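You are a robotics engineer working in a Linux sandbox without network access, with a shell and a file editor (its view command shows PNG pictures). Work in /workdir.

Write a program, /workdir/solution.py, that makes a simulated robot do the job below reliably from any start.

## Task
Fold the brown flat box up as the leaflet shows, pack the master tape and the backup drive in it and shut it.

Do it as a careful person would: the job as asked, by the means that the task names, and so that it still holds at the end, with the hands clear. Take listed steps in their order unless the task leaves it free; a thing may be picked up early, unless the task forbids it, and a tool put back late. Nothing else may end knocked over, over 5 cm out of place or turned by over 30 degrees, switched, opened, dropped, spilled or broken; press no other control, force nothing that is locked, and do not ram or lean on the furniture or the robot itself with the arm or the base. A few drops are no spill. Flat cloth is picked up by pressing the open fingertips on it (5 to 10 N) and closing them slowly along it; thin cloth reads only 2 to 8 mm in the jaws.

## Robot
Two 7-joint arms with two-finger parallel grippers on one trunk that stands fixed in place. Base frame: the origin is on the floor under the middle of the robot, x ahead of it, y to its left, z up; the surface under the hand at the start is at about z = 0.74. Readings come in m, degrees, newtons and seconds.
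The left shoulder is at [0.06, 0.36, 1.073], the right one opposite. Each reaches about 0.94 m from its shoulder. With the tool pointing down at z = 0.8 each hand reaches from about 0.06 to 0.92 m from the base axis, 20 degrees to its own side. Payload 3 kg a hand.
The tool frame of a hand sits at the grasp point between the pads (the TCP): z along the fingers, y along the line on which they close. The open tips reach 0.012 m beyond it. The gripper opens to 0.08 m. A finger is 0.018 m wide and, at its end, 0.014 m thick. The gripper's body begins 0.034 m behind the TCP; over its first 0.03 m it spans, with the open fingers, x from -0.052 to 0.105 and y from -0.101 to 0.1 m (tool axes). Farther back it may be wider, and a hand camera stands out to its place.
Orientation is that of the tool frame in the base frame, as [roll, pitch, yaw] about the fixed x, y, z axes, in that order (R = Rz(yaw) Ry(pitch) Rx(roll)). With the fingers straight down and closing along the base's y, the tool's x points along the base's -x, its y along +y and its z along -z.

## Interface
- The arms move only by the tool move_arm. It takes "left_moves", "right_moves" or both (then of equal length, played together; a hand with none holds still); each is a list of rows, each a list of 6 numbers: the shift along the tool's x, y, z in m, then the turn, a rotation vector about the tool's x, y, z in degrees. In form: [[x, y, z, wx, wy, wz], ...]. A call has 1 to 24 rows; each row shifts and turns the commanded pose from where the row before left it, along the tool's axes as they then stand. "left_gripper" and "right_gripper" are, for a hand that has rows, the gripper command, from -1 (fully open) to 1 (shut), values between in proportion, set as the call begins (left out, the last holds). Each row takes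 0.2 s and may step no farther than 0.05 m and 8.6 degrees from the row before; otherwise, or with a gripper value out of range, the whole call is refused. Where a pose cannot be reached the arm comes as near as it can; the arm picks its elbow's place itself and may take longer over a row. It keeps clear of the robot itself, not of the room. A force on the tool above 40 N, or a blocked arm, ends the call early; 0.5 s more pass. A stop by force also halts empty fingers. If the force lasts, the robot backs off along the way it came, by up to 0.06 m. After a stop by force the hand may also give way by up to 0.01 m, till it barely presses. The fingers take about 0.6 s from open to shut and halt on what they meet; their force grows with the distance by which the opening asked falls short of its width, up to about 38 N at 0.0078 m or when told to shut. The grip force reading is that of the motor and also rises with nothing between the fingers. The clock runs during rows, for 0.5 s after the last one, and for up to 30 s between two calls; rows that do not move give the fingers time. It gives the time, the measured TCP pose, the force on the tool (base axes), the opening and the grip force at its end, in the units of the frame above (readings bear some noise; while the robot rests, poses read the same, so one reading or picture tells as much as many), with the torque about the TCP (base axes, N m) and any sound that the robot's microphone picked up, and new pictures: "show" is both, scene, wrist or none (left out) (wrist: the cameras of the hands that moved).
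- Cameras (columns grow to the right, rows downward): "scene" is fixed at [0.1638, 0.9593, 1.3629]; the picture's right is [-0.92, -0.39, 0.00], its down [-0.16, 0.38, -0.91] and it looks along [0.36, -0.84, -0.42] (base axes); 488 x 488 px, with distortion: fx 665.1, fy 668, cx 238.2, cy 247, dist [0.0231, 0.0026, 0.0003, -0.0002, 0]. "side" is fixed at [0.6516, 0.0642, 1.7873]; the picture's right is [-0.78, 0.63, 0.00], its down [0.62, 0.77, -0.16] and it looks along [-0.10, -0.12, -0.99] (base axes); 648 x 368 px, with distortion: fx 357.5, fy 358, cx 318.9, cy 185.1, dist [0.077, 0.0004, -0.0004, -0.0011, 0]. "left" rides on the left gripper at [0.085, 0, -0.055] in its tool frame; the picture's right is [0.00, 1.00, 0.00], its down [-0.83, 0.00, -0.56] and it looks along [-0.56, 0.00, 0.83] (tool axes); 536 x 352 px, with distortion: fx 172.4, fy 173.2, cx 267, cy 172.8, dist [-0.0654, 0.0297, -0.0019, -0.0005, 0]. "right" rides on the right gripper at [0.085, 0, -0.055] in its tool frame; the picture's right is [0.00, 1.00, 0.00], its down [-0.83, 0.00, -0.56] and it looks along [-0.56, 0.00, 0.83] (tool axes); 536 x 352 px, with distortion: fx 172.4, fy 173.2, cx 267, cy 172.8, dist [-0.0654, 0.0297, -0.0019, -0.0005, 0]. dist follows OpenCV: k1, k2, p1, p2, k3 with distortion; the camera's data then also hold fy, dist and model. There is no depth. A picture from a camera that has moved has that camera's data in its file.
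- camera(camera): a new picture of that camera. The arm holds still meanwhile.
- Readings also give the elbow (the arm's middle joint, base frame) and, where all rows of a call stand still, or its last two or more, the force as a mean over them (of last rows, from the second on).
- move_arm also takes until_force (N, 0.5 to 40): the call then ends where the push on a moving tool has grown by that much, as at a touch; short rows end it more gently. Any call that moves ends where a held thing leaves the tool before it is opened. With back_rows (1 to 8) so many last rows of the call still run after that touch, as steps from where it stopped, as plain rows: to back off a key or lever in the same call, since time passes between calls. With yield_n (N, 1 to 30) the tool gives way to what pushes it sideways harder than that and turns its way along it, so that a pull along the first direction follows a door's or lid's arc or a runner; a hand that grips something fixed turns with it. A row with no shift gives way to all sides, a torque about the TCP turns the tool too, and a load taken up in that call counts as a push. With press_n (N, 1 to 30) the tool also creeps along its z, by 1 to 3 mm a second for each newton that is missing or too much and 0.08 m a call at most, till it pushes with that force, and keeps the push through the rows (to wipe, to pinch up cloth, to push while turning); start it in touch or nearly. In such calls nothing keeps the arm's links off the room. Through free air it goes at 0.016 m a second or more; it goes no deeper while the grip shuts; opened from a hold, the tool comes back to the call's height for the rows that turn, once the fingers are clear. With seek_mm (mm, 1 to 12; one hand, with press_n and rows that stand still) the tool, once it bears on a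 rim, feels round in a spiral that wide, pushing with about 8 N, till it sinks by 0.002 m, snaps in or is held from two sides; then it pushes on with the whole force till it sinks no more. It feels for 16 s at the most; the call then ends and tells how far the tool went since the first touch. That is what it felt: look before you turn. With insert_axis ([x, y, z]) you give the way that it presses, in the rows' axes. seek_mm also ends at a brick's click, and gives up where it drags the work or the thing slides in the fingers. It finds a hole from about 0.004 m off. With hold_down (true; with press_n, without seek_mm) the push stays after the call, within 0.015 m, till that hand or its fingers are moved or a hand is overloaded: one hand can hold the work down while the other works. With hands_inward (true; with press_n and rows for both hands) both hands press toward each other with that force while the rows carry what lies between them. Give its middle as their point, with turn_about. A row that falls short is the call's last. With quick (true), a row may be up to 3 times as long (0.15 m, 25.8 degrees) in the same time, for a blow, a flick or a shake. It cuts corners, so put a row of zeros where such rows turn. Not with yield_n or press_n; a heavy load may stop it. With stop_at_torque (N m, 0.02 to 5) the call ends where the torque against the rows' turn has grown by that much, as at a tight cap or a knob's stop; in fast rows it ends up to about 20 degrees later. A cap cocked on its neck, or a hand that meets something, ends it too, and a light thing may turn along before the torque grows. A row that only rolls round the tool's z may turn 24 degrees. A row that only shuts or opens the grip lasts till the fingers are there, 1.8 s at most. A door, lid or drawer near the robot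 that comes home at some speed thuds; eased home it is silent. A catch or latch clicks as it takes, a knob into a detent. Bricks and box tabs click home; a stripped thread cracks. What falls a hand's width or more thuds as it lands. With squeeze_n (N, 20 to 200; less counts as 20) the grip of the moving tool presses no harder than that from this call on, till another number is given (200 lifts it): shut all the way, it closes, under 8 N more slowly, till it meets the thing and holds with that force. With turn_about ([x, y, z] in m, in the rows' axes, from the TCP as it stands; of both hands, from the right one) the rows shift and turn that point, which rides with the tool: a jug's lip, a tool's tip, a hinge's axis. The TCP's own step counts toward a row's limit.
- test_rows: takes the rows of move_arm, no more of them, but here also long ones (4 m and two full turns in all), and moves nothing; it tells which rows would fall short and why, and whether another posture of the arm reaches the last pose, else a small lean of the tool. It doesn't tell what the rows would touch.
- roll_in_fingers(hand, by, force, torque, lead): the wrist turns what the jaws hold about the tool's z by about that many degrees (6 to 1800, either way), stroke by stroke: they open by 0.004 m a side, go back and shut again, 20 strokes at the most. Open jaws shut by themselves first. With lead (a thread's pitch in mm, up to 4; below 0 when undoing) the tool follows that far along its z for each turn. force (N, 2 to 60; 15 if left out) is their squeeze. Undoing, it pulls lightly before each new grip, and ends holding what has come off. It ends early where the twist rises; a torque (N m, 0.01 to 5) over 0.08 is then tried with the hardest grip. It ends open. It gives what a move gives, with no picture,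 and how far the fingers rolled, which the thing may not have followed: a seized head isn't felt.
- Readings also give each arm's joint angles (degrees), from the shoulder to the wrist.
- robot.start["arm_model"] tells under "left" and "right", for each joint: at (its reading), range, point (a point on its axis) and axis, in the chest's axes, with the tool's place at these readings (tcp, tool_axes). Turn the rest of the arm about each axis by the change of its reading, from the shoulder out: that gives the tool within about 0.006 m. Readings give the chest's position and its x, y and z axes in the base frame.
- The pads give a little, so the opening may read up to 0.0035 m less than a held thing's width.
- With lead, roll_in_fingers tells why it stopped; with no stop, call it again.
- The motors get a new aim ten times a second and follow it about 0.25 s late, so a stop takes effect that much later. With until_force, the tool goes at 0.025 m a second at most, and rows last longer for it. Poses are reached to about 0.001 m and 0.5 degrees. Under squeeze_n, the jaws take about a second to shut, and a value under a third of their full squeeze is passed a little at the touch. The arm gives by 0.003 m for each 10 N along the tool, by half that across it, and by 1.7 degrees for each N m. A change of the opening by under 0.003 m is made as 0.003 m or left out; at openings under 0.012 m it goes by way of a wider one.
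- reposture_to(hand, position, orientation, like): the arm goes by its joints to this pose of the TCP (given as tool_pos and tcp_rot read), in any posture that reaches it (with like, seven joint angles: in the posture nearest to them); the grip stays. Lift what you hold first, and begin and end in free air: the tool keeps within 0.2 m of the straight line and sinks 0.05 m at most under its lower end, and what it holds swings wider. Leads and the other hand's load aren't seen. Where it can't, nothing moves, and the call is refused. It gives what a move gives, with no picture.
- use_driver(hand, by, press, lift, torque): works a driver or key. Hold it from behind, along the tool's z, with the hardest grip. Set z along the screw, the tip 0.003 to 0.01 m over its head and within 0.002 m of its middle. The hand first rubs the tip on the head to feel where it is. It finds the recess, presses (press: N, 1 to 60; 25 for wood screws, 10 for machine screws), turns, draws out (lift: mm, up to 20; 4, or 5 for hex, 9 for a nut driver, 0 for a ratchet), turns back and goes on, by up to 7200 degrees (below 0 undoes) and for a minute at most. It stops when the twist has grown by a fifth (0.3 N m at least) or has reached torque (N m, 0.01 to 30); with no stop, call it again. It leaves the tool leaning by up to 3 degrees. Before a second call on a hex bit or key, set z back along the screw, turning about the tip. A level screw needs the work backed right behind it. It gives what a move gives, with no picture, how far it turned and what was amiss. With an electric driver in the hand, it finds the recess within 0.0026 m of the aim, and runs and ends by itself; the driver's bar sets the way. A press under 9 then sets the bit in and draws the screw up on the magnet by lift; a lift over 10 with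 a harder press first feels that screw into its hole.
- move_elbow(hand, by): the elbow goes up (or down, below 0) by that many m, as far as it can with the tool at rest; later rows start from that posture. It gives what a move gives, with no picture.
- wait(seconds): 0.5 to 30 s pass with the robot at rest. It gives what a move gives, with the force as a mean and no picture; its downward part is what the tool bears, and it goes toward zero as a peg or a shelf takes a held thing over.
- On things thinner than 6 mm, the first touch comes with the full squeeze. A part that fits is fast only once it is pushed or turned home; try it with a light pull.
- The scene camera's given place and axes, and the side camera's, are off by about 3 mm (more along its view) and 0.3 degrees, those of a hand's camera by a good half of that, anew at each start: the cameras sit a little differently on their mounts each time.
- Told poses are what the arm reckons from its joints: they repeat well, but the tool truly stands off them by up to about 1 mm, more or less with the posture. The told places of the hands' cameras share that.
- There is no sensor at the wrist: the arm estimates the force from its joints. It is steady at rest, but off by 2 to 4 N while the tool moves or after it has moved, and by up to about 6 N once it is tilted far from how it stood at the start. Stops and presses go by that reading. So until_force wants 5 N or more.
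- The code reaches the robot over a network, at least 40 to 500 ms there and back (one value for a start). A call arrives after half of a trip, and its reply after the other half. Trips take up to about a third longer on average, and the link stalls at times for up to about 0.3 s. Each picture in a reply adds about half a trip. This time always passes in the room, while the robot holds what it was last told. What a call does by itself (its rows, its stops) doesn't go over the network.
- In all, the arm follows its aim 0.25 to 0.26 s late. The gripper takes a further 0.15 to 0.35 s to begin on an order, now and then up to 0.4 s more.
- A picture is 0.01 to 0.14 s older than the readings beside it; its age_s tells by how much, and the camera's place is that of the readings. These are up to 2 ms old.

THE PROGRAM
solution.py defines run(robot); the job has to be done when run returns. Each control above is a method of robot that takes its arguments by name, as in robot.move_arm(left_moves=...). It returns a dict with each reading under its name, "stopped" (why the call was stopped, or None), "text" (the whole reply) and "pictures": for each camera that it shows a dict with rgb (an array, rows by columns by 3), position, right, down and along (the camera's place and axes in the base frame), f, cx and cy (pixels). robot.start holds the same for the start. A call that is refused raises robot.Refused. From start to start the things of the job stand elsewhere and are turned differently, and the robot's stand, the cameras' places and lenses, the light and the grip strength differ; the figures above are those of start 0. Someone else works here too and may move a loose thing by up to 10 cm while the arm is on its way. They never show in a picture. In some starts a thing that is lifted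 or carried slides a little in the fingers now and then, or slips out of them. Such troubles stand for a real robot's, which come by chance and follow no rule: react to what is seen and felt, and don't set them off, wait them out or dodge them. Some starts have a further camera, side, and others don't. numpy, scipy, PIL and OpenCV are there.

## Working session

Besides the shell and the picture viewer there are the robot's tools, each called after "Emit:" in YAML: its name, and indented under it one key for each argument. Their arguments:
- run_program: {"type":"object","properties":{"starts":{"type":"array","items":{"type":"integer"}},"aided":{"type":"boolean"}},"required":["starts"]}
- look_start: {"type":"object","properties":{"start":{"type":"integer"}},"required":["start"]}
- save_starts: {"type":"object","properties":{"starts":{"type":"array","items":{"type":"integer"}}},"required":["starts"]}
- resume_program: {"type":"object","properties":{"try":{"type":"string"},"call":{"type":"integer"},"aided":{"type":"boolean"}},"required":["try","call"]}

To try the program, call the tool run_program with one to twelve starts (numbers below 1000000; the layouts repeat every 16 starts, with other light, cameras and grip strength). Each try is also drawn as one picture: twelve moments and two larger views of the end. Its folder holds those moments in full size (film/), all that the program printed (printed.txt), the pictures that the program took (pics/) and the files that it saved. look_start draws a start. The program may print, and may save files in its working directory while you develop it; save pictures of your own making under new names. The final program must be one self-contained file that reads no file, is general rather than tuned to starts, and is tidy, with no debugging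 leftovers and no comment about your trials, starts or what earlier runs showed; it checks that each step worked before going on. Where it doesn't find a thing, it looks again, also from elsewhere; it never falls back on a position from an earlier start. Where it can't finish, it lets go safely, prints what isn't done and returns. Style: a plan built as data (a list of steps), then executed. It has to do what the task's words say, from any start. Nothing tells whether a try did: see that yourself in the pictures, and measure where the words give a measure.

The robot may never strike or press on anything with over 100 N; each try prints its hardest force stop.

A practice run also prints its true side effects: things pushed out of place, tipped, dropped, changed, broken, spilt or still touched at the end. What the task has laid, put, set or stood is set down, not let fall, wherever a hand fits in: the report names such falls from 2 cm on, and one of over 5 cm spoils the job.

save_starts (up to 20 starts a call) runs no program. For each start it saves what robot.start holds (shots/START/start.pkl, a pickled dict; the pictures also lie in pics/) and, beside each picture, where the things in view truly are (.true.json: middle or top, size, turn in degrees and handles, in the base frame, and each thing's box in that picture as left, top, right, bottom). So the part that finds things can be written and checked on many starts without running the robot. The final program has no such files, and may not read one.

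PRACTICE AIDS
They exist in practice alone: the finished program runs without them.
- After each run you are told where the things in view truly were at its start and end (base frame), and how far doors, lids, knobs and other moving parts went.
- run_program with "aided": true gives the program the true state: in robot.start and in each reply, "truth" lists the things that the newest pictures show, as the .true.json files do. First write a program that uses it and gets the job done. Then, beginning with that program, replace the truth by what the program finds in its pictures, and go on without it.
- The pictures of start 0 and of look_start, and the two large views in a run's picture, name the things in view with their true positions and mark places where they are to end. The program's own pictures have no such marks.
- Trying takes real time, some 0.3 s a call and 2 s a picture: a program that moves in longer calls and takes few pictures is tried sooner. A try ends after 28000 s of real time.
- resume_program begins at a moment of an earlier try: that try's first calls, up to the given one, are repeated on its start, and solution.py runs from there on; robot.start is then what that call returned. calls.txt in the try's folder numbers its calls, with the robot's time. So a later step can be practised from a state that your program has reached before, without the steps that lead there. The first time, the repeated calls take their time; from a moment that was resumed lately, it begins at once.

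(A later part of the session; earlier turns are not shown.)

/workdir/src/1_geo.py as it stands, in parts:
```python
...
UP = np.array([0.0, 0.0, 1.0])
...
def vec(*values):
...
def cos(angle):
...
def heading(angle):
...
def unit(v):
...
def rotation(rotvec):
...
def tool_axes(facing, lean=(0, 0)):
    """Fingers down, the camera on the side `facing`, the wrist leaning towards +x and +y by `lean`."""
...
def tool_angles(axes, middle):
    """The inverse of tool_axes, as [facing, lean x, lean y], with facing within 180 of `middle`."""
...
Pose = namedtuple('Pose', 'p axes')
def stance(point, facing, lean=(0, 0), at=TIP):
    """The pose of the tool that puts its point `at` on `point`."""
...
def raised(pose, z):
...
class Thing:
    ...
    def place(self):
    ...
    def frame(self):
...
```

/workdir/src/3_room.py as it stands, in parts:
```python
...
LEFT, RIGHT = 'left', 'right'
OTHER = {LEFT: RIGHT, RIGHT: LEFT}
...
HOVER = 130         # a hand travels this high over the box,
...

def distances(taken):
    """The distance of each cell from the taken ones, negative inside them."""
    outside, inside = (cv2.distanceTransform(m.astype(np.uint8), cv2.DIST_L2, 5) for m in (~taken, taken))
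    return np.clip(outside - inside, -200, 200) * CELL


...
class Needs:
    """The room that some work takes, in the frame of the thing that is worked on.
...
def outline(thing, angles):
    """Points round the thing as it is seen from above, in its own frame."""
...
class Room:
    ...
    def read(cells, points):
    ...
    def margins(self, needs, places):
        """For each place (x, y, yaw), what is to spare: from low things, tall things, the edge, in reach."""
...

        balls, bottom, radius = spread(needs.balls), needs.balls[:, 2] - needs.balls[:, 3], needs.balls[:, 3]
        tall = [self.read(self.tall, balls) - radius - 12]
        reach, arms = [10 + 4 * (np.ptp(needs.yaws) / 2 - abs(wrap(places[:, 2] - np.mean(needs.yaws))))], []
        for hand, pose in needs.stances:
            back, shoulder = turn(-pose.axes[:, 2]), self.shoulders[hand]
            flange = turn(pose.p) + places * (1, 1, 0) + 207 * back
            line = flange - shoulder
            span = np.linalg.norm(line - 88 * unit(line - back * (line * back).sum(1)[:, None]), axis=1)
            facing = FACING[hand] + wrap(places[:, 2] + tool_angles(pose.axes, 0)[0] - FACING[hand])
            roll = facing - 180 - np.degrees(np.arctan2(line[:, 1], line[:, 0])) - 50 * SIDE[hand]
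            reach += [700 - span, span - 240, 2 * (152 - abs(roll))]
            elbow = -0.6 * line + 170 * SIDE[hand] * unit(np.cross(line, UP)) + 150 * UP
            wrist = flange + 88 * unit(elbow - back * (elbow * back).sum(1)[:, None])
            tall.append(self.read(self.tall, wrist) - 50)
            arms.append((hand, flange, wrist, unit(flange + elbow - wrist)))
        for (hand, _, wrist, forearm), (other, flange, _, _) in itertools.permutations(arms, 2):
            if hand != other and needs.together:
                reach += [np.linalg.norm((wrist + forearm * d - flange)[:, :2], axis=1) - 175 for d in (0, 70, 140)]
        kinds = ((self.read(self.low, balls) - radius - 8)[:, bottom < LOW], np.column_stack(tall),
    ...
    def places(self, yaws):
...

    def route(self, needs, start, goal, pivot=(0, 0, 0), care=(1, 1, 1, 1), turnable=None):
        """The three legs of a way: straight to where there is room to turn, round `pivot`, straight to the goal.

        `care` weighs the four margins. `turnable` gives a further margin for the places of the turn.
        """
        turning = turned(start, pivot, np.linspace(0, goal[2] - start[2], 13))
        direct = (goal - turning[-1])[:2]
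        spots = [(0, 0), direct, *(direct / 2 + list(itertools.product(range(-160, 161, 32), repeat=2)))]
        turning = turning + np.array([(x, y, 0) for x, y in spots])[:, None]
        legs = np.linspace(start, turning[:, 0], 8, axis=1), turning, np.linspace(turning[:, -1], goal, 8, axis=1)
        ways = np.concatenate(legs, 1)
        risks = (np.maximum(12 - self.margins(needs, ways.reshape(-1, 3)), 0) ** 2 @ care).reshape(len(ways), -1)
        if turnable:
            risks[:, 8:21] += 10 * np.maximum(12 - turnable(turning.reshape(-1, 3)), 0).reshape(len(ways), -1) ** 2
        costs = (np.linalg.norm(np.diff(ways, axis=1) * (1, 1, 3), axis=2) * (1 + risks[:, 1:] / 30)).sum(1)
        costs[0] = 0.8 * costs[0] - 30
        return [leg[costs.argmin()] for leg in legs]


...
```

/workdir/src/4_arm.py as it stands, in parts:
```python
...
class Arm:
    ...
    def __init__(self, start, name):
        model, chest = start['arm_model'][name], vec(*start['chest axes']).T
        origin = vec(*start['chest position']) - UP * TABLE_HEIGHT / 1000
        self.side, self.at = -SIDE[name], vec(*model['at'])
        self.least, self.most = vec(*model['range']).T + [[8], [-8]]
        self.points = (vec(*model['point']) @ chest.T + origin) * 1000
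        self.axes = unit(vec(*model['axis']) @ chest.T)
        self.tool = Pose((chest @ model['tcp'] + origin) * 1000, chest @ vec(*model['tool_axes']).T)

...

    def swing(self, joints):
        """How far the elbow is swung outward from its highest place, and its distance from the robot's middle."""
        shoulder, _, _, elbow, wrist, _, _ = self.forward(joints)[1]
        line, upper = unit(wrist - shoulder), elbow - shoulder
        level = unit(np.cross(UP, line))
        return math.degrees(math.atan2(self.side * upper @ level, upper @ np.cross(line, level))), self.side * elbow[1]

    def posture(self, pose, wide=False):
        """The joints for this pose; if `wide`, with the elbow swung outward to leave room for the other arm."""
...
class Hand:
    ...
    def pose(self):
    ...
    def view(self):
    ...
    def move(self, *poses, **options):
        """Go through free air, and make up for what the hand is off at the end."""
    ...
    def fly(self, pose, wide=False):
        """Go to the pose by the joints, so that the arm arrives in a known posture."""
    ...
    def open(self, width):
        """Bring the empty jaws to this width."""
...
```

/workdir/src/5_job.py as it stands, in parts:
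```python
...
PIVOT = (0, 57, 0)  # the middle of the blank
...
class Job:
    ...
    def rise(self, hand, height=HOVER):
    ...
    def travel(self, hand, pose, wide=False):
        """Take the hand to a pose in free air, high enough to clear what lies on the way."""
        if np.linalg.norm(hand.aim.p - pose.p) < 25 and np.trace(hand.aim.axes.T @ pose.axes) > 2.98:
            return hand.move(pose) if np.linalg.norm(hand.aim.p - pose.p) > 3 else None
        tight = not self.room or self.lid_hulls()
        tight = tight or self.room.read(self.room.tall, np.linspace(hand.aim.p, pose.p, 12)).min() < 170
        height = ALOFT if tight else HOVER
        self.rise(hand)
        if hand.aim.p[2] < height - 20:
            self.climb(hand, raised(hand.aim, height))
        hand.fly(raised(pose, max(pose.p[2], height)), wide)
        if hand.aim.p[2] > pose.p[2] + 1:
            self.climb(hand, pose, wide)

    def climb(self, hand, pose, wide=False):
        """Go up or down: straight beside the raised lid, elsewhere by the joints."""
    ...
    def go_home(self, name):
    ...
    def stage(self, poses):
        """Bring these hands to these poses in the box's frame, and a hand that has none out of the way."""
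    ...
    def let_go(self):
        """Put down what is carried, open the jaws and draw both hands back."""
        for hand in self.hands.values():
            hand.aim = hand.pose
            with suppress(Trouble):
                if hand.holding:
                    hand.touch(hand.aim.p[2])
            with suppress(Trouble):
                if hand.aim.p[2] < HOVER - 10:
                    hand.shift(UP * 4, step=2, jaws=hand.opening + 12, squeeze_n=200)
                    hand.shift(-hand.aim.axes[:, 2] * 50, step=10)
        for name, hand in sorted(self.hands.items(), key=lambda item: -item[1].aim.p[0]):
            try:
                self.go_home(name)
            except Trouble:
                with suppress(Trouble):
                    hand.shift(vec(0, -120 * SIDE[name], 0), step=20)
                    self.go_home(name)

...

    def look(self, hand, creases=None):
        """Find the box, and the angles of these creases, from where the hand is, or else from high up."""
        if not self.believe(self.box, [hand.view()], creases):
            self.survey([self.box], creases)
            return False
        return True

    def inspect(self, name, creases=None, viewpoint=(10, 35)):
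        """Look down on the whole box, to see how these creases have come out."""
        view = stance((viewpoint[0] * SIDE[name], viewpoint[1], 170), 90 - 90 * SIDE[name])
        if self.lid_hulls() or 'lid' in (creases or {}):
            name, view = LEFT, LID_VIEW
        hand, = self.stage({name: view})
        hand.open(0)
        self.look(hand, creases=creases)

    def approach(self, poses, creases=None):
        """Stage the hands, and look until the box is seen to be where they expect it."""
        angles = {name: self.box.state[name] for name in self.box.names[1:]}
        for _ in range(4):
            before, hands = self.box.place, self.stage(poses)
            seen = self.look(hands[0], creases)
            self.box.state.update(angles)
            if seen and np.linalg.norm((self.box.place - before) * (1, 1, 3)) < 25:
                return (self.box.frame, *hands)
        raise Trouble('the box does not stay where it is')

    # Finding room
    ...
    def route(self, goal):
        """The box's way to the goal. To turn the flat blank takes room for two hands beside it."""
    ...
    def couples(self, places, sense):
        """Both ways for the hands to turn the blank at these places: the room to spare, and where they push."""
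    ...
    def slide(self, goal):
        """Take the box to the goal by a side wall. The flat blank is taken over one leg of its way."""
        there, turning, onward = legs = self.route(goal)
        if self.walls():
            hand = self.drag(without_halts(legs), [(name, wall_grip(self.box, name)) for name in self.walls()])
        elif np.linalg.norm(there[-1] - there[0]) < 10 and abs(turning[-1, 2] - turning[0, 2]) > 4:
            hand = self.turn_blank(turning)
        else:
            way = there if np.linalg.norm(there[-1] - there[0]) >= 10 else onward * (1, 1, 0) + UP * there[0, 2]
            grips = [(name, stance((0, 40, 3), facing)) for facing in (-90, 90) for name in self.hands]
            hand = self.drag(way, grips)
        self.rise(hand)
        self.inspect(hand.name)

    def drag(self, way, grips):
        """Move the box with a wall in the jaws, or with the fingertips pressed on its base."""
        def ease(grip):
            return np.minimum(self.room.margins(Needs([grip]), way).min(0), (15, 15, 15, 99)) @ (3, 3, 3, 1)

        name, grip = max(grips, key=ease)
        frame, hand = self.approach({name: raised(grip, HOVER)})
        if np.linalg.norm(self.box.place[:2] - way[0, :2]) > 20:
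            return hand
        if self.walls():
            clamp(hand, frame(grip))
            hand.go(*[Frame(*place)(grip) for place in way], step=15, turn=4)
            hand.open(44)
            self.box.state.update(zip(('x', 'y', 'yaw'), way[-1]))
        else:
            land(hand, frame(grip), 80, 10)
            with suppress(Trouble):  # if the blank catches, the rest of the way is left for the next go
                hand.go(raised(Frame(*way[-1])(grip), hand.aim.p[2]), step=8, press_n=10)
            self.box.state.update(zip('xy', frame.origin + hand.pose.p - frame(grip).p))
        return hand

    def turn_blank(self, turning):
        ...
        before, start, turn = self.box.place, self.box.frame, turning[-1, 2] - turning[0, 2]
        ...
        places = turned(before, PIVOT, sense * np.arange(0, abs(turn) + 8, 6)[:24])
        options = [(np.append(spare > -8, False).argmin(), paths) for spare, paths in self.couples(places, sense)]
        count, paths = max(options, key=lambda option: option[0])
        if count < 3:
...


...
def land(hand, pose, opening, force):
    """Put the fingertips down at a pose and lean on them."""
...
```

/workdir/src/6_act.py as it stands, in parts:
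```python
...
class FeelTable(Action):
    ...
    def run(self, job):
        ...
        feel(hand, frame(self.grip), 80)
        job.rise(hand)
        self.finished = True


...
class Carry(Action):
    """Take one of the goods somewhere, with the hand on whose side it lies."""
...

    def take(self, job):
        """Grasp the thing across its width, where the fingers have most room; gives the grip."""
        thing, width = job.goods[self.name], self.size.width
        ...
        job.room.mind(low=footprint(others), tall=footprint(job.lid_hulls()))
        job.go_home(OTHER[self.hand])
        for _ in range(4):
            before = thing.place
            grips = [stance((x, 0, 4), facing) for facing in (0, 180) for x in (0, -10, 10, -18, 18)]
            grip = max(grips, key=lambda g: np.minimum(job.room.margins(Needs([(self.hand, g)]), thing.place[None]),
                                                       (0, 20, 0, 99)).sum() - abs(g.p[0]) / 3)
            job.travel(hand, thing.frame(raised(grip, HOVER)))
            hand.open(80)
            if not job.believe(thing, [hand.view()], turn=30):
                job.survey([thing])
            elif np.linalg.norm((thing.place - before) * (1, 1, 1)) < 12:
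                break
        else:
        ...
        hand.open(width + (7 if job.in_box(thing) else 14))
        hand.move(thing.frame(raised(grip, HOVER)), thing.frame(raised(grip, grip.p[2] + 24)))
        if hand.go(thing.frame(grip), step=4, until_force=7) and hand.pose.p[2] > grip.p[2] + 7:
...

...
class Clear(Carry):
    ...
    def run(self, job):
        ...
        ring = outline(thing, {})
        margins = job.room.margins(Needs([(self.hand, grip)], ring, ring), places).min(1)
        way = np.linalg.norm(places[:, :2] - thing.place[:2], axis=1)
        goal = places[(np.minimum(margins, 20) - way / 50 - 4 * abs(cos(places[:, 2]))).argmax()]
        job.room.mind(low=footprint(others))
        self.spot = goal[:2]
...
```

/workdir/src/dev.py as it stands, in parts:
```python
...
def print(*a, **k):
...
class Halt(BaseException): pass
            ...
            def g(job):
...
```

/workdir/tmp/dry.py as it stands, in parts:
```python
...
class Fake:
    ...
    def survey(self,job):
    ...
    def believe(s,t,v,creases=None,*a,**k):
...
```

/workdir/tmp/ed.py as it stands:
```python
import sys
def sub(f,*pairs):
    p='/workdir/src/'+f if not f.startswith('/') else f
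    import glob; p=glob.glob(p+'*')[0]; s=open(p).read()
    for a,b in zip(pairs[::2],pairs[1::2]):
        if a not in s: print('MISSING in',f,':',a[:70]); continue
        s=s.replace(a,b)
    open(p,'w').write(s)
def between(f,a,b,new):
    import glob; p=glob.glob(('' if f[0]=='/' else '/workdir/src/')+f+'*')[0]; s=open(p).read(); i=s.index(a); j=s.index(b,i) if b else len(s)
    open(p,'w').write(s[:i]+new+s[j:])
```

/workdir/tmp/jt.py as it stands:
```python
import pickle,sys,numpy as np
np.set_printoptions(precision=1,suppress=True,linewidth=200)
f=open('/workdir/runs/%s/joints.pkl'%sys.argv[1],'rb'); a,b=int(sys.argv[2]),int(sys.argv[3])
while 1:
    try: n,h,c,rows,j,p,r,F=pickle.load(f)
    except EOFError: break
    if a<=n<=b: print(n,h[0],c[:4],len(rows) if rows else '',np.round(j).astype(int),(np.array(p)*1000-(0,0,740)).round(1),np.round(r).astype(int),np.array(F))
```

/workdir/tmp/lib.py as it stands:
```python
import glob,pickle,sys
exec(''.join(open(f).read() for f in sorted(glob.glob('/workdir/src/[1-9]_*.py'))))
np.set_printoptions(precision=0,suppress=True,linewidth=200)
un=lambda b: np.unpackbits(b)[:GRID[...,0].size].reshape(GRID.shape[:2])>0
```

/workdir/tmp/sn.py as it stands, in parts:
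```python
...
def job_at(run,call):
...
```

View /workdir/tmp/a.png

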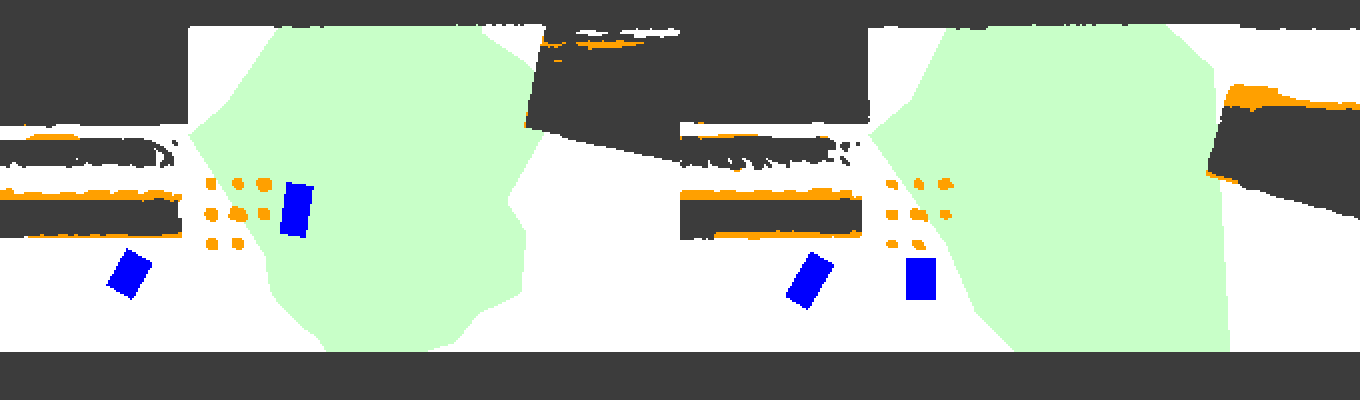

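```bash
cd /workdir; R=110 S=100 ./L 236 | sed 's/: the force.*//' | cut -c1-105 | head -22; R=110 S=110 ./L 539 | cut -c1-90 | head -9; python3 tmp/jt.py 110_start114 480 486 | cut -c1-100
```

```text
== runs/110_start100
236 see box 1 [519 9 -85] q0.93 err [-0.8 -1.6 -0.1] LBE 83/83 
236 ## crease the inner wall [463s]
243 see box 1 [521 10 -85] q0.88 err [0.8 -0.5 -0 ] 
257 STOP in row 22 (right hand)
257 ## the right hand stopped in row 22 (right hand)
271 see box 2 [550 13 -85] q0.87 err [1.8 -0.7 0.5] IW 99/31 
276 see box 1 [547 14 -85] q0.84 err [-1.4 0.2 0.1] FW 0/13 WT 0/46 IW 82/31 
276 ## raise the front wall [543s]
276 place [546.6 14.2 -84.9] [-9 -13 99 56] -> 0:520,4,-85 2:436,-20,-65 8:484,4,-50 min 9.0
281 see box 1 [545 14 -85] q0.68 err [-2.9 0.4 -0.1] FW 0/13 WT 9/46 IW 82/31 
291 see box 1 [521 5 -85] q0.79 err [-1.4 -1 -0.3] FW 0/12 WT 9/46 IW 82/31 
298 see box 1 [479 3 -86] q0.36 err [-43.2 -2.8 -0.6] FW 0/12 WT 10/46 IW 82/31 
305 see box 2 [522 6 -85] q0.88 err [0.5 -0.2 -0 ] FW 2/12 WT 11/46 IW 84/31 
310 see box 1 [479 3 -85] q0.38 err [-42.7 -3.1 -0.4] FW 0/12 WT 10/46 IW 82/31 
317 see box 2 [523 6 -85] q0.89 err [0.7 0.3 0 ] FW 2/12 WT 11/46 IW 84/31 
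322 see box 1 [479 3 -85] q0.37 err [-43.4 -2.6 -0.3] FW 0/12 WT 10/46 IW 82/31 
329 see box 2 [522 6 -85] q0.88 err [0.4 0.2 -0 ] FW 1/12 WT 12/46 IW 85/31 
334 see box 1 [478 3 -85] q0.37 err [-43.5 -2.8 -0.5] FW 0/12 WT 10/46 IW 82/31 
341 see box 2 [523 6 -85] q0.88 err [0.7 -0.1 0 ] FW 1/12 WT 12/46 IW 84/31 
341 ## the box does not stay where it is [662s]
347 see box 2 [522 7 -85] q0.86 err [0.5 0.5 -0.1] FW 19/12 WT 20/46 IW 151/31 
== runs/110_start110
539 see master 1 [515 -98 45] q0.70 err [3.1 2.5 0.4] 
539 ## pack the backup drive [1102s]
543 see box 1 [543 -129 -45] q0.87 err [-0.3 -0.4 -0 ] LW 100/91 
547 see backup 1 [435 339 0] q0.90 err [-1.2 -0.3 0.3] 
552 ## the backup drive is not in the jaws [1124s]
561 see box 2 [541 -129 -45] q0.85 err [-2.1 0.3 -0.1] LW 100/91 
563 see backup 1 [444 376 0] q0.41 err [-4.8 -46.4 0.3] 
565 see backup 2 [449 421 -179] q0.95 err [0.2 -1.4 0.5] 
481 l move 2 [ -8 -17  34 134  11  60 -40] [471.2 139.1 330.8] [180   0 120] [-0.3 -0.8 -1.9]
482 l repo 7 [ -20  -44   12  157    9   66 -135] [373.6 397.9 330.9] [180   0  60] [ 0.3 -2.2 -1.7]
484 l move 10 [ -20  -14   16  171   10   23 -133] [373.7 397.4 130.1] [-180    0   60] [-0.4 -0.5  
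486 l move 2 [ -20  -14   16  171   10   23 -133] [373.7 397.3 130.3] [180   0  60] [ 0.  -0.5  0.2]
```

```bash
cd /workdir/tmp; python3 - <<'E'
from ed import *
sub('3_', """def distances(taken):""", """def span(line, back):
    \"\"\"How far an arm is stretched, with its flange at the end of `line` from the shoulder and its tool along `back`.\"\"\"
    return np.linalg.norm(line - 88 * unit(line - back * (line * back).sum(-1, keepdims=True)), axis=-1)


def distances(taken):""",
"""            span = np.linalg.norm(line - 88 * unit(line - back * (line * back).sum(1)[:, None]), axis=1)
""", "",
"reach += [700 - span, span - 240,", "reach += [700 - span(line, back), span(line, back) - 240,",
"itertools.product(range(-160, 161, 32), repeat=2)", "itertools.product(range(-160, 161, 20), repeat=2)",
"care=(1, 1, 1, 1), turnable", "care=(15, 5, 1, 1), turnable")
sub('4_', """    def swing(self, joints):""", """    def within_reach(self, pose):
        \"\"\"The pose, drawn in towards the shoulder as far as is needed.\"\"\"
        line = pose.p - 207 * pose.axes[:, 2] - self.points[0]
        return Pose(pose.p - unit(line * (1, 1, 0)) * max(span(line, -pose.axes[:, 2]) - 695, 0), pose.axes)

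    def swing(self, joints):""")
sub('5_', """            self.climb(hand, raised(hand.aim, height))
        hand.fly(raised(pose, max(pose.p[2], height)), wide)
""", """            self.climb(hand, hand.arm.within_reach(raised(hand.aim, height)))
        hand.fly(hand.arm.within_reach(raised(pose, height)) if pose.p[2] < height - 20 else raised(pose, max(pose.p[2], height)), wide)
""",
"""    def look(self, hand, creases=None):
        \"\"\"Find the box, and the angles of these creases, from where the hand is, or else from high up.\"\"\"
        if not self.believe(self.box, [hand.view()], creases):
            self.survey([self.box], creases)
            return False
        return True
""", """    def look(self, hands, creases=None):
        \"\"\"Find the box, and the angles of these creases, from where one of the hands is, or else from high up.\"\"\"
        if not any(self.believe(self.box, [hand.view()], creases) for hand in hands):
            self.survey([self.box], creases)
""",
"self.look(hand, creases=creases)", "self.look([hand], creases)",
"""            before, hands = self.box.place, self.stage(poses)
            seen = self.look(hands[0], creases)
            self.box.state.update(angles)
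            if seen and np.linalg.norm((self.box.place - before) * (1, 1, 3)) < 25:
                return (self.box.frame, *hands)
""", """            before, hands = self.box.place, self.stage(poses)
            aim = hands[0].aim
            self.look(hands, creases)
            self.box.state.update(angles)
            if np.linalg.norm((self.box.place - before) * (1, 1, 3)) < 25:
                return (self.box.frame, *(hands if hands[0].aim is aim else self.stage(poses)))
""",
"""            grips = [(name, stance((0, 40, 3), facing)) for facing in (-90, 90) for name in self.hands]
""", """            ahead = np.degrees(np.arctan2(*(way[-1] - way[0])[1::-1])) - way[0, 2]
            grips = [(name, stance((0, 40, 3), ahead + turn, heading(ahead) * 20, at))
                     for turn, at in ((0, HEEL), (180, TOE)) for name in self.hands]
""",
"or with the fingertips pressed on its base.", "or with trailing fingertips pressed on its base.",
"""            land(hand, frame(grip), 80, 10)
""", """            land(hand, frame(grip), 0, 11)
""",
"hand.aim.p[2]), step=8, press_n=10)", "hand.aim.p[2]), step=7)",
"""        options = [(np.append(spare > -8, False).argmin(), paths) for spare, paths in self.couples(places, sense)]
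""", """        clear = self.room.margins(Needs(outline=outline(self.box, self.box.state)), places)[:, 0] > -14
        options = [(np.append((spare > -8) & clear, False).argmin(), paths) for spare, paths in self.couples(places, sense)]
""")
sub('6_', """    def take(self, job):
""", """    def above(self, job, pose):
        \"\"\"The hand high over a pose. Close to its shoulder, the arm needs the wrist to lean away.\"\"\"
        away = (pose.p - job.room.shoulders[self.hand])[:2]
        lean = unit(away) * np.clip((380 - np.linalg.norm(away)) / 4, 0, 25)
        return Pose(raised(pose, HOVER).p, tool_axes(tool_angles(pose.axes, 0)[0], lean))

    def take(self, job):
""",
"""        job.go_home(OTHER[self.hand])
        for _ in range(4):
            before = thing.place
            grips = [stance((x, 0, 4), facing) for facing in (0, 180) for x in (0, -10, 10, -18, 18)]
            grip = max(grips, key=lambda g: np.minimum(job.room.margins(Needs([(self.hand, g)]), thing.place[None]),
                                                       (0, 20, 0, 99)).sum() - abs(g.p[0]) / 3)
            job.travel(hand, thing.frame(raised(grip, HOVER)))
""", """        job.go_home(OTHER[self.hand])

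        def ease(grip):
            spare = np.minimum(job.room.margins(Needs([(self.hand, grip)]), thing.place[None]), (0, 20, 0, 20))
            roll = hand.arm.posture(self.above(job, thing.frame(grip)))[6] - hand.arm.middle[6]
            return spare[0] @ (2, 1, 1, 0.5) - abs(grip.p[0]) / 3 - abs(roll) / 6

        for _ in range(4):
            before = thing.place
            grip = max([stance((x, 0, 4), facing) for facing in (0, 180) for x in (0, -10, 10, -18, 18)], key=ease)
            job.travel(hand, self.above(job, thing.frame(grip)))
""",
"np.linalg.norm((thing.place - before) * (1, 1, 1)) < 12", "np.linalg.norm(thing.place - before) < 12",
"hand.move(thing.frame(raised(grip, HOVER)), thing.frame(raised(grip, grip.p[2] + 24)))",
"hand.move(self.above(job, thing.frame(grip)), thing.frame(raised(grip, grip.p[2] + 24)))",
"""        job.rise(hand)
        hand.open(80)
        if not job.believe(thing, [hand.view()], radius=40):""", """        if hand.aim.p[2] < HOVER - 10:
            hand.move(self.above(job, hand.aim))
        hand.open(80)
        if not job.believe(thing, [hand.view()], radius=40):""",
"""        margins = job.room.margins(Needs([(self.hand, grip)], ring, ring), places).min(1)
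        way = np.linalg.norm(places[:, :2] - thing.place[:2], axis=1)
        goal = places[(np.minimum(margins, 20) - way / 50 - 4 * abs(cos(places[:, 2]))).argmax()]
""", """        lack = np.maximum(20 - job.room.margins(Needs([(self.hand, grip)], ring, ring), places), 0)
        way = np.linalg.norm(places[:, :2] - thing.place[:2], axis=1)
        costs = lack @ (2, 2, 2, 0.4) + 100 * (lack[:, 3] > 52) + way / 50 + 4 * abs(cos(places[:, 2]))
        goal = places[costs.argmin()]
""")
sub('4_', """        self.points = (""", """        self.middle = (self.least + self.most) / 2
        self.points = (""")
E
cat > t2.py <<'E'
exec(open('sn.py').read())
job=job_at('110_start116',470); a=job.hands[LEFT].arm; C=Carry('master tape')
for x,y in ((330,200),(330,280),(330,360),(330,440),(330,500),(400,280),(380,400)):
  print(x,y,*[(f,a.posture(C.above(job,stance((x,y,4),f)))[1:].round().astype(int).tolist()) for f in (0,180)])
job=job_at('110_start105',45)
for l in job.route(vec(520,-68,-85)): print(l[0],l[-1], l[0][:2]+(rotation(UP*l[0][2])@PIVOT)[:2])
E
python3 t2.py; sed -n '30,62p' dry.py | cut -c1-250
```

```text
330 200 (0, [-9, 28, 160, 6, 44, -154]) (180, [-9, 28, 160, 6, 44, 26])
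330 280 (0, [-8, 18, 161, 3, 52, -166]) (180, [-8, 18, 161, 3, 52, 14])
330 360 (0, [91, 91, 155, -69, 106, -124]) (180, [-10, 15, 162, 3, 52, -3])
330 440 (0, [-8, 15, 161, 3, 52, -199]) (180, [-8, 15, 161, 3, 52, -19])
330 500 (0, [-10, -34, 160, -8, 47, -201]) (180, [-8, 15, 160, 3, 46, -30])
400 280 (0, [-7, 18, 160, 4, 34, -169]) (180, [-7, 18, 160, 4, 34, 11])
380 400 (0, [78, 92, 153, -72, 89, -136]) (180, [79, 92, 153, -72, 89, 44])
[ 506. -150.  153.] [534. -81. 153.] [ 480. -201.]
[534. -81. 153.] [ 452. -137.  275.] [ 509. -132.]
[ 452. -137.  275.] [520. -68. 275.] [ 509. -132.]
        if v<s.worst.get((s.step,k),(1e9,))[0]: s.worst[s.step,k]=(v,n[0],s.n,np.r_[s.pose[n].p,tool_angles(s.pose[n].axes,FACING[n]),s.q[n]])
    def check(s,n):
        b=s.B[n]=balls(s.arm[n],s.q[n]); o=s.B[OTHER[n]]
        s.note('arm',(np.linalg.norm(b[:,None,:3]-o[:,:3],axis=2)-b[:,None,3]-o[:,3]).min(),n)
        s.note('wall',(b[:,1]-b[:,3]).min()-s.wall-10,n)
        q=b[:,:2]-s.LC-(0,8); u=q@heading(-100)[:2]; d=q@heading(-10)[:2]; z=b[:,2]
        e=np.c_[np.maximum(-u,u-420),np.max([z*.467-d*.884,z-265,d-193,-d],0)]
        s.note('leaf',(np.linalg.norm(np.maximum(e,0),axis=1)+np.minimum(e.max(1),0)-b[:,3]).min(),n)
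        m=(b[:,2]-b[:,3]<np.where(b[:,1]>0,130,-99))&(b[:,0]-b[:,3]>230)
        s.note('tall',(Room.read(s.tall,b[m])-b[m,3]).min(initial=99),n)
        m=(b[:,2]-b[:,3]<22)&(b[:,0]>230)
        s.note('low',(Room.read(s.low,b[m])-b[m,3]).min(initial=99),n)
    def reply(s):
        s.n+=1; r=dict(stopped=None,text='heard click click')
        for n,p in s.pose.items(): r.update({n+'_tool_pos':(p.p+UP*740)/1000,n+'_tcp_rot':Rotation.from_matrix(p.axes).as_euler('xyz',degrees=True),n+'_grip_width':s.w[n]/1000,n+'_force':s.force})
        return r
    force=np.zeros(3)
    def move_arm(s,**k):
        for i in range(max(len(k.get(n+'_moves',())) for n in SIDE)):
            for n in SIDE:
                if n+'_gripper' in k: s.w[n]=(1-k[n+'_gripper'])*40
                if n+'_moves' not in k: continue
                r=vec(*k[n+'_moves'][i]); p=s.pose[n]
                assert np.linalg.norm(r[:3])<=.05 and np.linalg.norm(r[3:])<=8.6 and i<24,'row too long'
                if not r.any(): continue
                s.pose[n]=Pose(p.p+p.axes@r[:3]*1000,p.axes@rotation(r[3:])); s.q[n],e=ik(s.arm[n],s.q[n],s.pose[n]); s.note('ik',10 if e<2 else -e,n); s.check(n)
        return s.reply()
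    def reposture_to(s,hand,position,orientation,like):
        s.pose[hand]=Pose(vec(*position)*1000-UP*740,Rotation.from_euler('xyz',orientation,degrees=True).as_matrix()); q,e=ik(s.arm[hand],vec(*like),s.pose[hand]); s.note('ik',10 if e<2 else -e,hand)
        step=s.step; s.step+='~'
        for s.q[hand] in np.linspace(s.q[hand],q,10)[1:]: s.check(hand)
        s.step=step; s.check(hand); return s.reply()
def one(k):
```

```bash
cd /workdir/src; wc -l *.py; cat mk.py; cat 1_geo.py
```

```text
  233 1_geo.py
  203 2_see.py
  149 3_room.py
  210 4_arm.py
  301 5_job.py
  533 6_act.py
   85 7_plan.py
  124 dev.py
   10 mk.py
   15 tr.py
    9 tr2.py
    5 x.py
   13 y.py
   14 z.py
 1904 total
#!/usr/bin/env python3
# mk.py [final] [KEY=VALUE ...]
import sys,glob,py_compile,os
os.chdir('/workdir/src'); open('../solution.py','w').write('raise SystemError("build failed")'); src=''.join(open(f).read() for f in sorted(glob.glob('[1-9]_*.py')))
if 'final' not in sys.argv:
    o=dict(CHEAT='0',SAVE='1',VERBOSE='0',LAST='99',NOFIX='0',RESUME='None',EXTRA=None); o.update(a.split('=',1) for a in sys.argv[1:])
    if o['RESUME']!='None':
        r,c=o['RESUME'].split(':'); o['CALL']=c; o['RESUME']=repr(open(max(f for f in glob.glob('/workdir/runs/%s/snap_*.pkl'%r) if int(f[-8:-4])<=int(c)),'rb').read())
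    ex=o.pop('EXTRA'); src+='\n'+''.join(f'{k} = {v}\n' for k,v in o.items())+open('dev.py').read()+(open(ex).read() if ex else '')
open('../solution.py','w').write(src); py_compile.compile('../solution.py',doraise=True); print(len(src.split('\n')),'lines')
"""Fold a flat mailer box, pack a master tape and a backup drive in it and shut it.

Lengths are in mm, angles in degrees, forces in N. Places are in the robot's axes, with heights counted
from the table. The box's frame has its origin under the middle of the base, x across the box and y
towards the lid.
"""
import itertools
import math
from collections import Counter, namedtuple
from contextlib import suppress

import cv2
import numpy as np
from scipy.optimize import least_squares
from scipy.spatial.transform import Rotation


class Trouble(Exception):
    """A move or a look did not go as planned."""


class Slipped(Trouble):
    """What the jaws held has left them."""


# ---------------------------------------------------------------------------------------- geometry

UP = np.array([0.0, 0.0, 1.0])
TIP = (0, 0, 12)      # tool frame: the middle of the finger ends
TOE = (-9, 0, 12)     # their edge on the far side from the camera
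HEEL = (9, 0, 12)     # their edge on the camera's side


def vec(*values):
    return np.array(values, float)


def sin(angle):
    return np.sin(np.radians(angle))


def cos(angle):
    return np.cos(np.radians(angle))


def heading(angle):
    return vec(cos(angle), sin(angle), 0)


def wrap(angle):
    return (angle + 180) % 360 - 180


def unit(v):
    return v / np.maximum(np.linalg.norm(v, axis=-1, keepdims=True), 1e-9)


def rotation(rotvec):
    return Rotation.from_rotvec(rotvec, degrees=True).as_matrix()


def tool_axes(facing, lean=(0, 0)):
    """Fingers down, the camera on the side `facing`, the wrist leaning towards +x and +y by `lean`."""
    return rotation([-lean[1], lean[0], 0]) @ rotation(UP * facing) @ np.diag([1.0, -1, -1])


def tool_angles(axes, middle):
    """The inverse of tool_axes, as [facing, lean x, lean y], with facing within 180 of `middle`."""
    up = -axes[:, 2]
    lean = unit(up[:2]) * math.degrees(math.atan2(math.hypot(up[0], up[1]), up[2]))
    x = rotation([lean[1], -lean[0], 0]) @ axes[:, 0]
    return vec(middle + wrap(math.degrees(math.atan2(x[1], x[0])) - middle), *lean)


Pose = namedtuple('Pose', 'p axes')


def stance(point, facing, lean=(0, 0), at=TIP):
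    """The pose of the tool that puts its point `at` on `point`."""
    axes = tool_axes(facing, lean[:2])
    return Pose(vec(*point) - axes @ at, axes)


def raised(pose, z):
    return Pose(vec(pose.p[0], pose.p[1], z), pose.axes)


class Frame:
    """A place on the table. Called with a pose in its own axes, it gives that pose in the robot's."""

    def __init__(self, x, y, yaw, z=0):
        self.origin, self.axes = vec(x, y, z), rotation(UP * yaw)

    def __call__(self, pose):
        return Pose(self.origin + self.axes @ pose.p, self.axes @ pose.axes)

    def local(self, pose):
        return Pose(self.axes.T @ (pose.p - self.origin), self.axes.T @ pose.axes)


# ------------------------------------------------------------------------------------------ things

# A panel leaves its parent in the direction `out`, at a crease that lies `hinge` from the origin in
# that direction. Its outline is convex and is given as it lies in the flat blank.
Panel = namedtuple('Panel', 'parent out hinge outline')


def both_sides(*half):
    return list(half) + [(-x, y) for x, y in reversed(half)]


def box_panels():
    panels = {
        'base': Panel(None, 0, 0, both_sides((86.5, -76.5), (86.5, 76.5))),
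        'front wall': Panel('base', -90, 76.5, both_sides((86, -119), (86, -76.5))),
        'wall top': Panel('front wall', -90, 119, both_sides((83, -126), (83, -119))),
        'inner wall': Panel('wall top', -90, 126, both_sides((80.5, -167.5), (82.5, -126))),
        'back wall': Panel('base', 90, 76.5, both_sides((86, 76.5), (86, 119.5))),
        'lid': Panel('back wall', 90, 119.5, both_sides((82.3, 119.5), (82.3, 262.5))),
        'flap': Panel('lid', 90, 262.5, both_sides((77, 262.5), (66, 296.5))),
    }
    side = [(86.5, -73), (129.5, -73), (129.5, 73), (86.5, 73)]
    front_ear = [(89, -73), (89, -128), (117, -128), (127, -109), (127, -73)]
    back_ear = [(89, 73), (127, 73), (127, 103), (118, 122), (89, 122)]
    wing = [(82.3, 123), (92, 127), (100, 135), (116, 161), (116, 245), (82.3, 257)]
    for name, sign, out in (('left', -1, 180), ('right', 1, 0)):
        panels[f'{name} side'] = Panel('base', out, 86.5, np.multiply(side, (sign, 1)))
        panels[f'{name} front ear'] = Panel(f'{name} side', -90, 73, np.multiply(front_ear, (sign, 1)))
        panels[f'{name} back ear'] = Panel(f'{name} side', 90, 73, np.multiply(back_ear, (sign, 1)))
        panels[f'{name} wing'] = Panel('lid', out, 82.3, np.multiply(wing, (sign, 1)))
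    return panels


PANELS = box_panels()

# Colours are log(red / green), log(blue / green) and log brightness, less those of the table.
TABLE, CARD = vec(0, 0, 0), vec(0.31, -0.165, 0.05)
ORANGE, BLUE, LABEL = vec(0.74, -0.45, -0.1), vec(0.02, 0.2, -0.3), vec(0.12, 0.1, 0.5)
SHADED_CARD, GREY = vec(0.45, -0.28, -0.7), vec(0.15, 0.03, -0.3)
COLOURS = np.array([TABLE, CARD, SHADED_CARD, ORANGE, BLUE, LABEL, GREY])

Goods = namedtuple('Goods', 'length width height colour')
GOODS = {'master tape': Goods(80, 56, 17, BLUE), 'backup drive': Goods(100, 50, 18, ORANGE)}


class Thing:
    """A tree of flat panels. Its state is a dict of x, y, yaw, z and the angle of each crease."""

    def __init__(self, name, panels, thickness, colour, shows):
        self.name, self.panels, self.thickness, self.colour = name, panels, thickness, colour
        self.shows = vec(*shows)  # how much each of COLOURS speaks for this thing
        self.names = list(panels)
        self.state = dict.fromkeys(['x', 'y', 'yaw', 'z'] + self.names[1:], 0.0)
        self.corners, faces, samples = [], [], []
        for index, panel in enumerate(panels.values()):
            ring = np.c_[panel.outline, np.zeros(len(panel.outline))]
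            self.corners.append(np.r_[ring, ring + UP * thickness])
            planes = [(*UP, thickness), (*-UP, 0)]
            for a, b in zip(ring, np.roll(ring, -1, 0)):
                normal = unit(np.cross(b - a, UP))
                normal *= np.sign(normal @ (a - ring.mean(0)))
                planes.append((*normal, normal @ a))
                count = max(1, round(np.linalg.norm(b - a) / 6))
                samples += [(index, *(a + (b - a) * (i + 0.5) / count + UP * z), *unit(b - a))
                            for i in range(count) for z in (0, thickness)]
            faces.append(planes + planes[:1] * (8 - len(planes)))
        self.faces, samples = np.array(faces), np.array(samples)
        self.owner, self.points, self.tangents = samples[:, 0].astype(int), samples[:, 1:4], samples[:, 4:]

    @property
    def place(self):
        return vec(self.state['x'], self.state['y'], self.state['yaw'])

    @property
    def frame(self):
        return Frame(*self.place, self.state['z'])

    def placed(self, state):
        """The axes and the shift that take each panel from the flat blank to where it is."""
        frame = Frame(state['x'], state['y'], state['yaw'], state['z'])
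        moves = [(frame.axes, frame.origin)]
        for name in self.names[1:]:
            panel = self.panels[name]
            axes, shift = moves[self.names.index(panel.parent)]
            fold = rotation(heading(panel.out - 90) * state[name])
            hinge = heading(panel.out) * panel.hinge + UP * self.thickness / 2
            moves.append((axes @ fold, shift + axes @ (hinge - fold @ hinge)))
        return np.array([m[0] for m in moves]), np.array([m[1] for m in moves])

    def rim(self, state, which=slice(None)):
        """Points along the edges of the panels, and the direction of the edge at each."""
        axes, shifts = (a[self.owner[which]] for a in self.placed(state))
        return (np.einsum('nij,nj->ni', axes, self.points[which]) + shifts,
                np.einsum('nij,nj->ni', axes, self.tangents[which]))

    def hulls(self, state):
        return [corners @ axes.T + shift for corners, axes, shift in zip(self.corners, *self.placed(state))]

    def hanging_on(self, creases):
        """For each panel, whether one of these creases moves it."""
        moved = set(creases)
        for name, panel in self.panels.items():
            if panel.parent in moved:
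                moved.add(name)
        return np.array([name in moved for name in self.names])

    def cast(self, state, eye, rays, ground):
        """How far each ray gets, and the colour that it should show."""
        axes, shifts = self.placed(state)
        normals = np.einsum('pij,pfj->pfi', axes, self.faces[..., :3])
        gaps = self.faces[..., 3] + np.einsum('pfi,pi->pf', normals, shifts - eye)
        slopes = (rays @ normals.reshape(-1, 3).T + 1e-12).reshape(len(rays), *gaps.shape)
        reach = gaps / slopes
        entries = np.where(slopes < 0, reach, -np.inf)
        depth = entries.max(2)
        depth[(depth < 0) | (depth > np.where(slopes > 0, reach, np.inf).min(2))] = np.inf
        ray, panel = np.arange(len(rays)), depth.argmin(1)
        face, depth = entries[ray, panel].argmax(1), depth[ray, panel]
        light = np.where(face < 2, 0.45 + 0.55 * np.clip(normals[panel, face, 2], 0, 1), 0.6)
        return depth, np.where(np.isfinite(depth)[:, None], self.colour + np.outer(np.log(light), UP), ground)


def new_box():
    return Thing('box', PANELS, 3, CARD, (0, 1, 1, 0.5, 0.3, 0.3, 0.2))


def new_goods(name):
    length, width, height, colour = GOODS[name]
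    top = Panel(None, 0, 0, both_sides((length / 2, -width / 2), (length / 2, width / 2)))
    shows = (0, 0, 0.3, 1, 0, 0.5, 0.3) if colour is ORANGE else (0, 0, 0, 0, 1, 0.8, 0.4)
    return Thing(name, {'body': top}, height, colour, shows)
```

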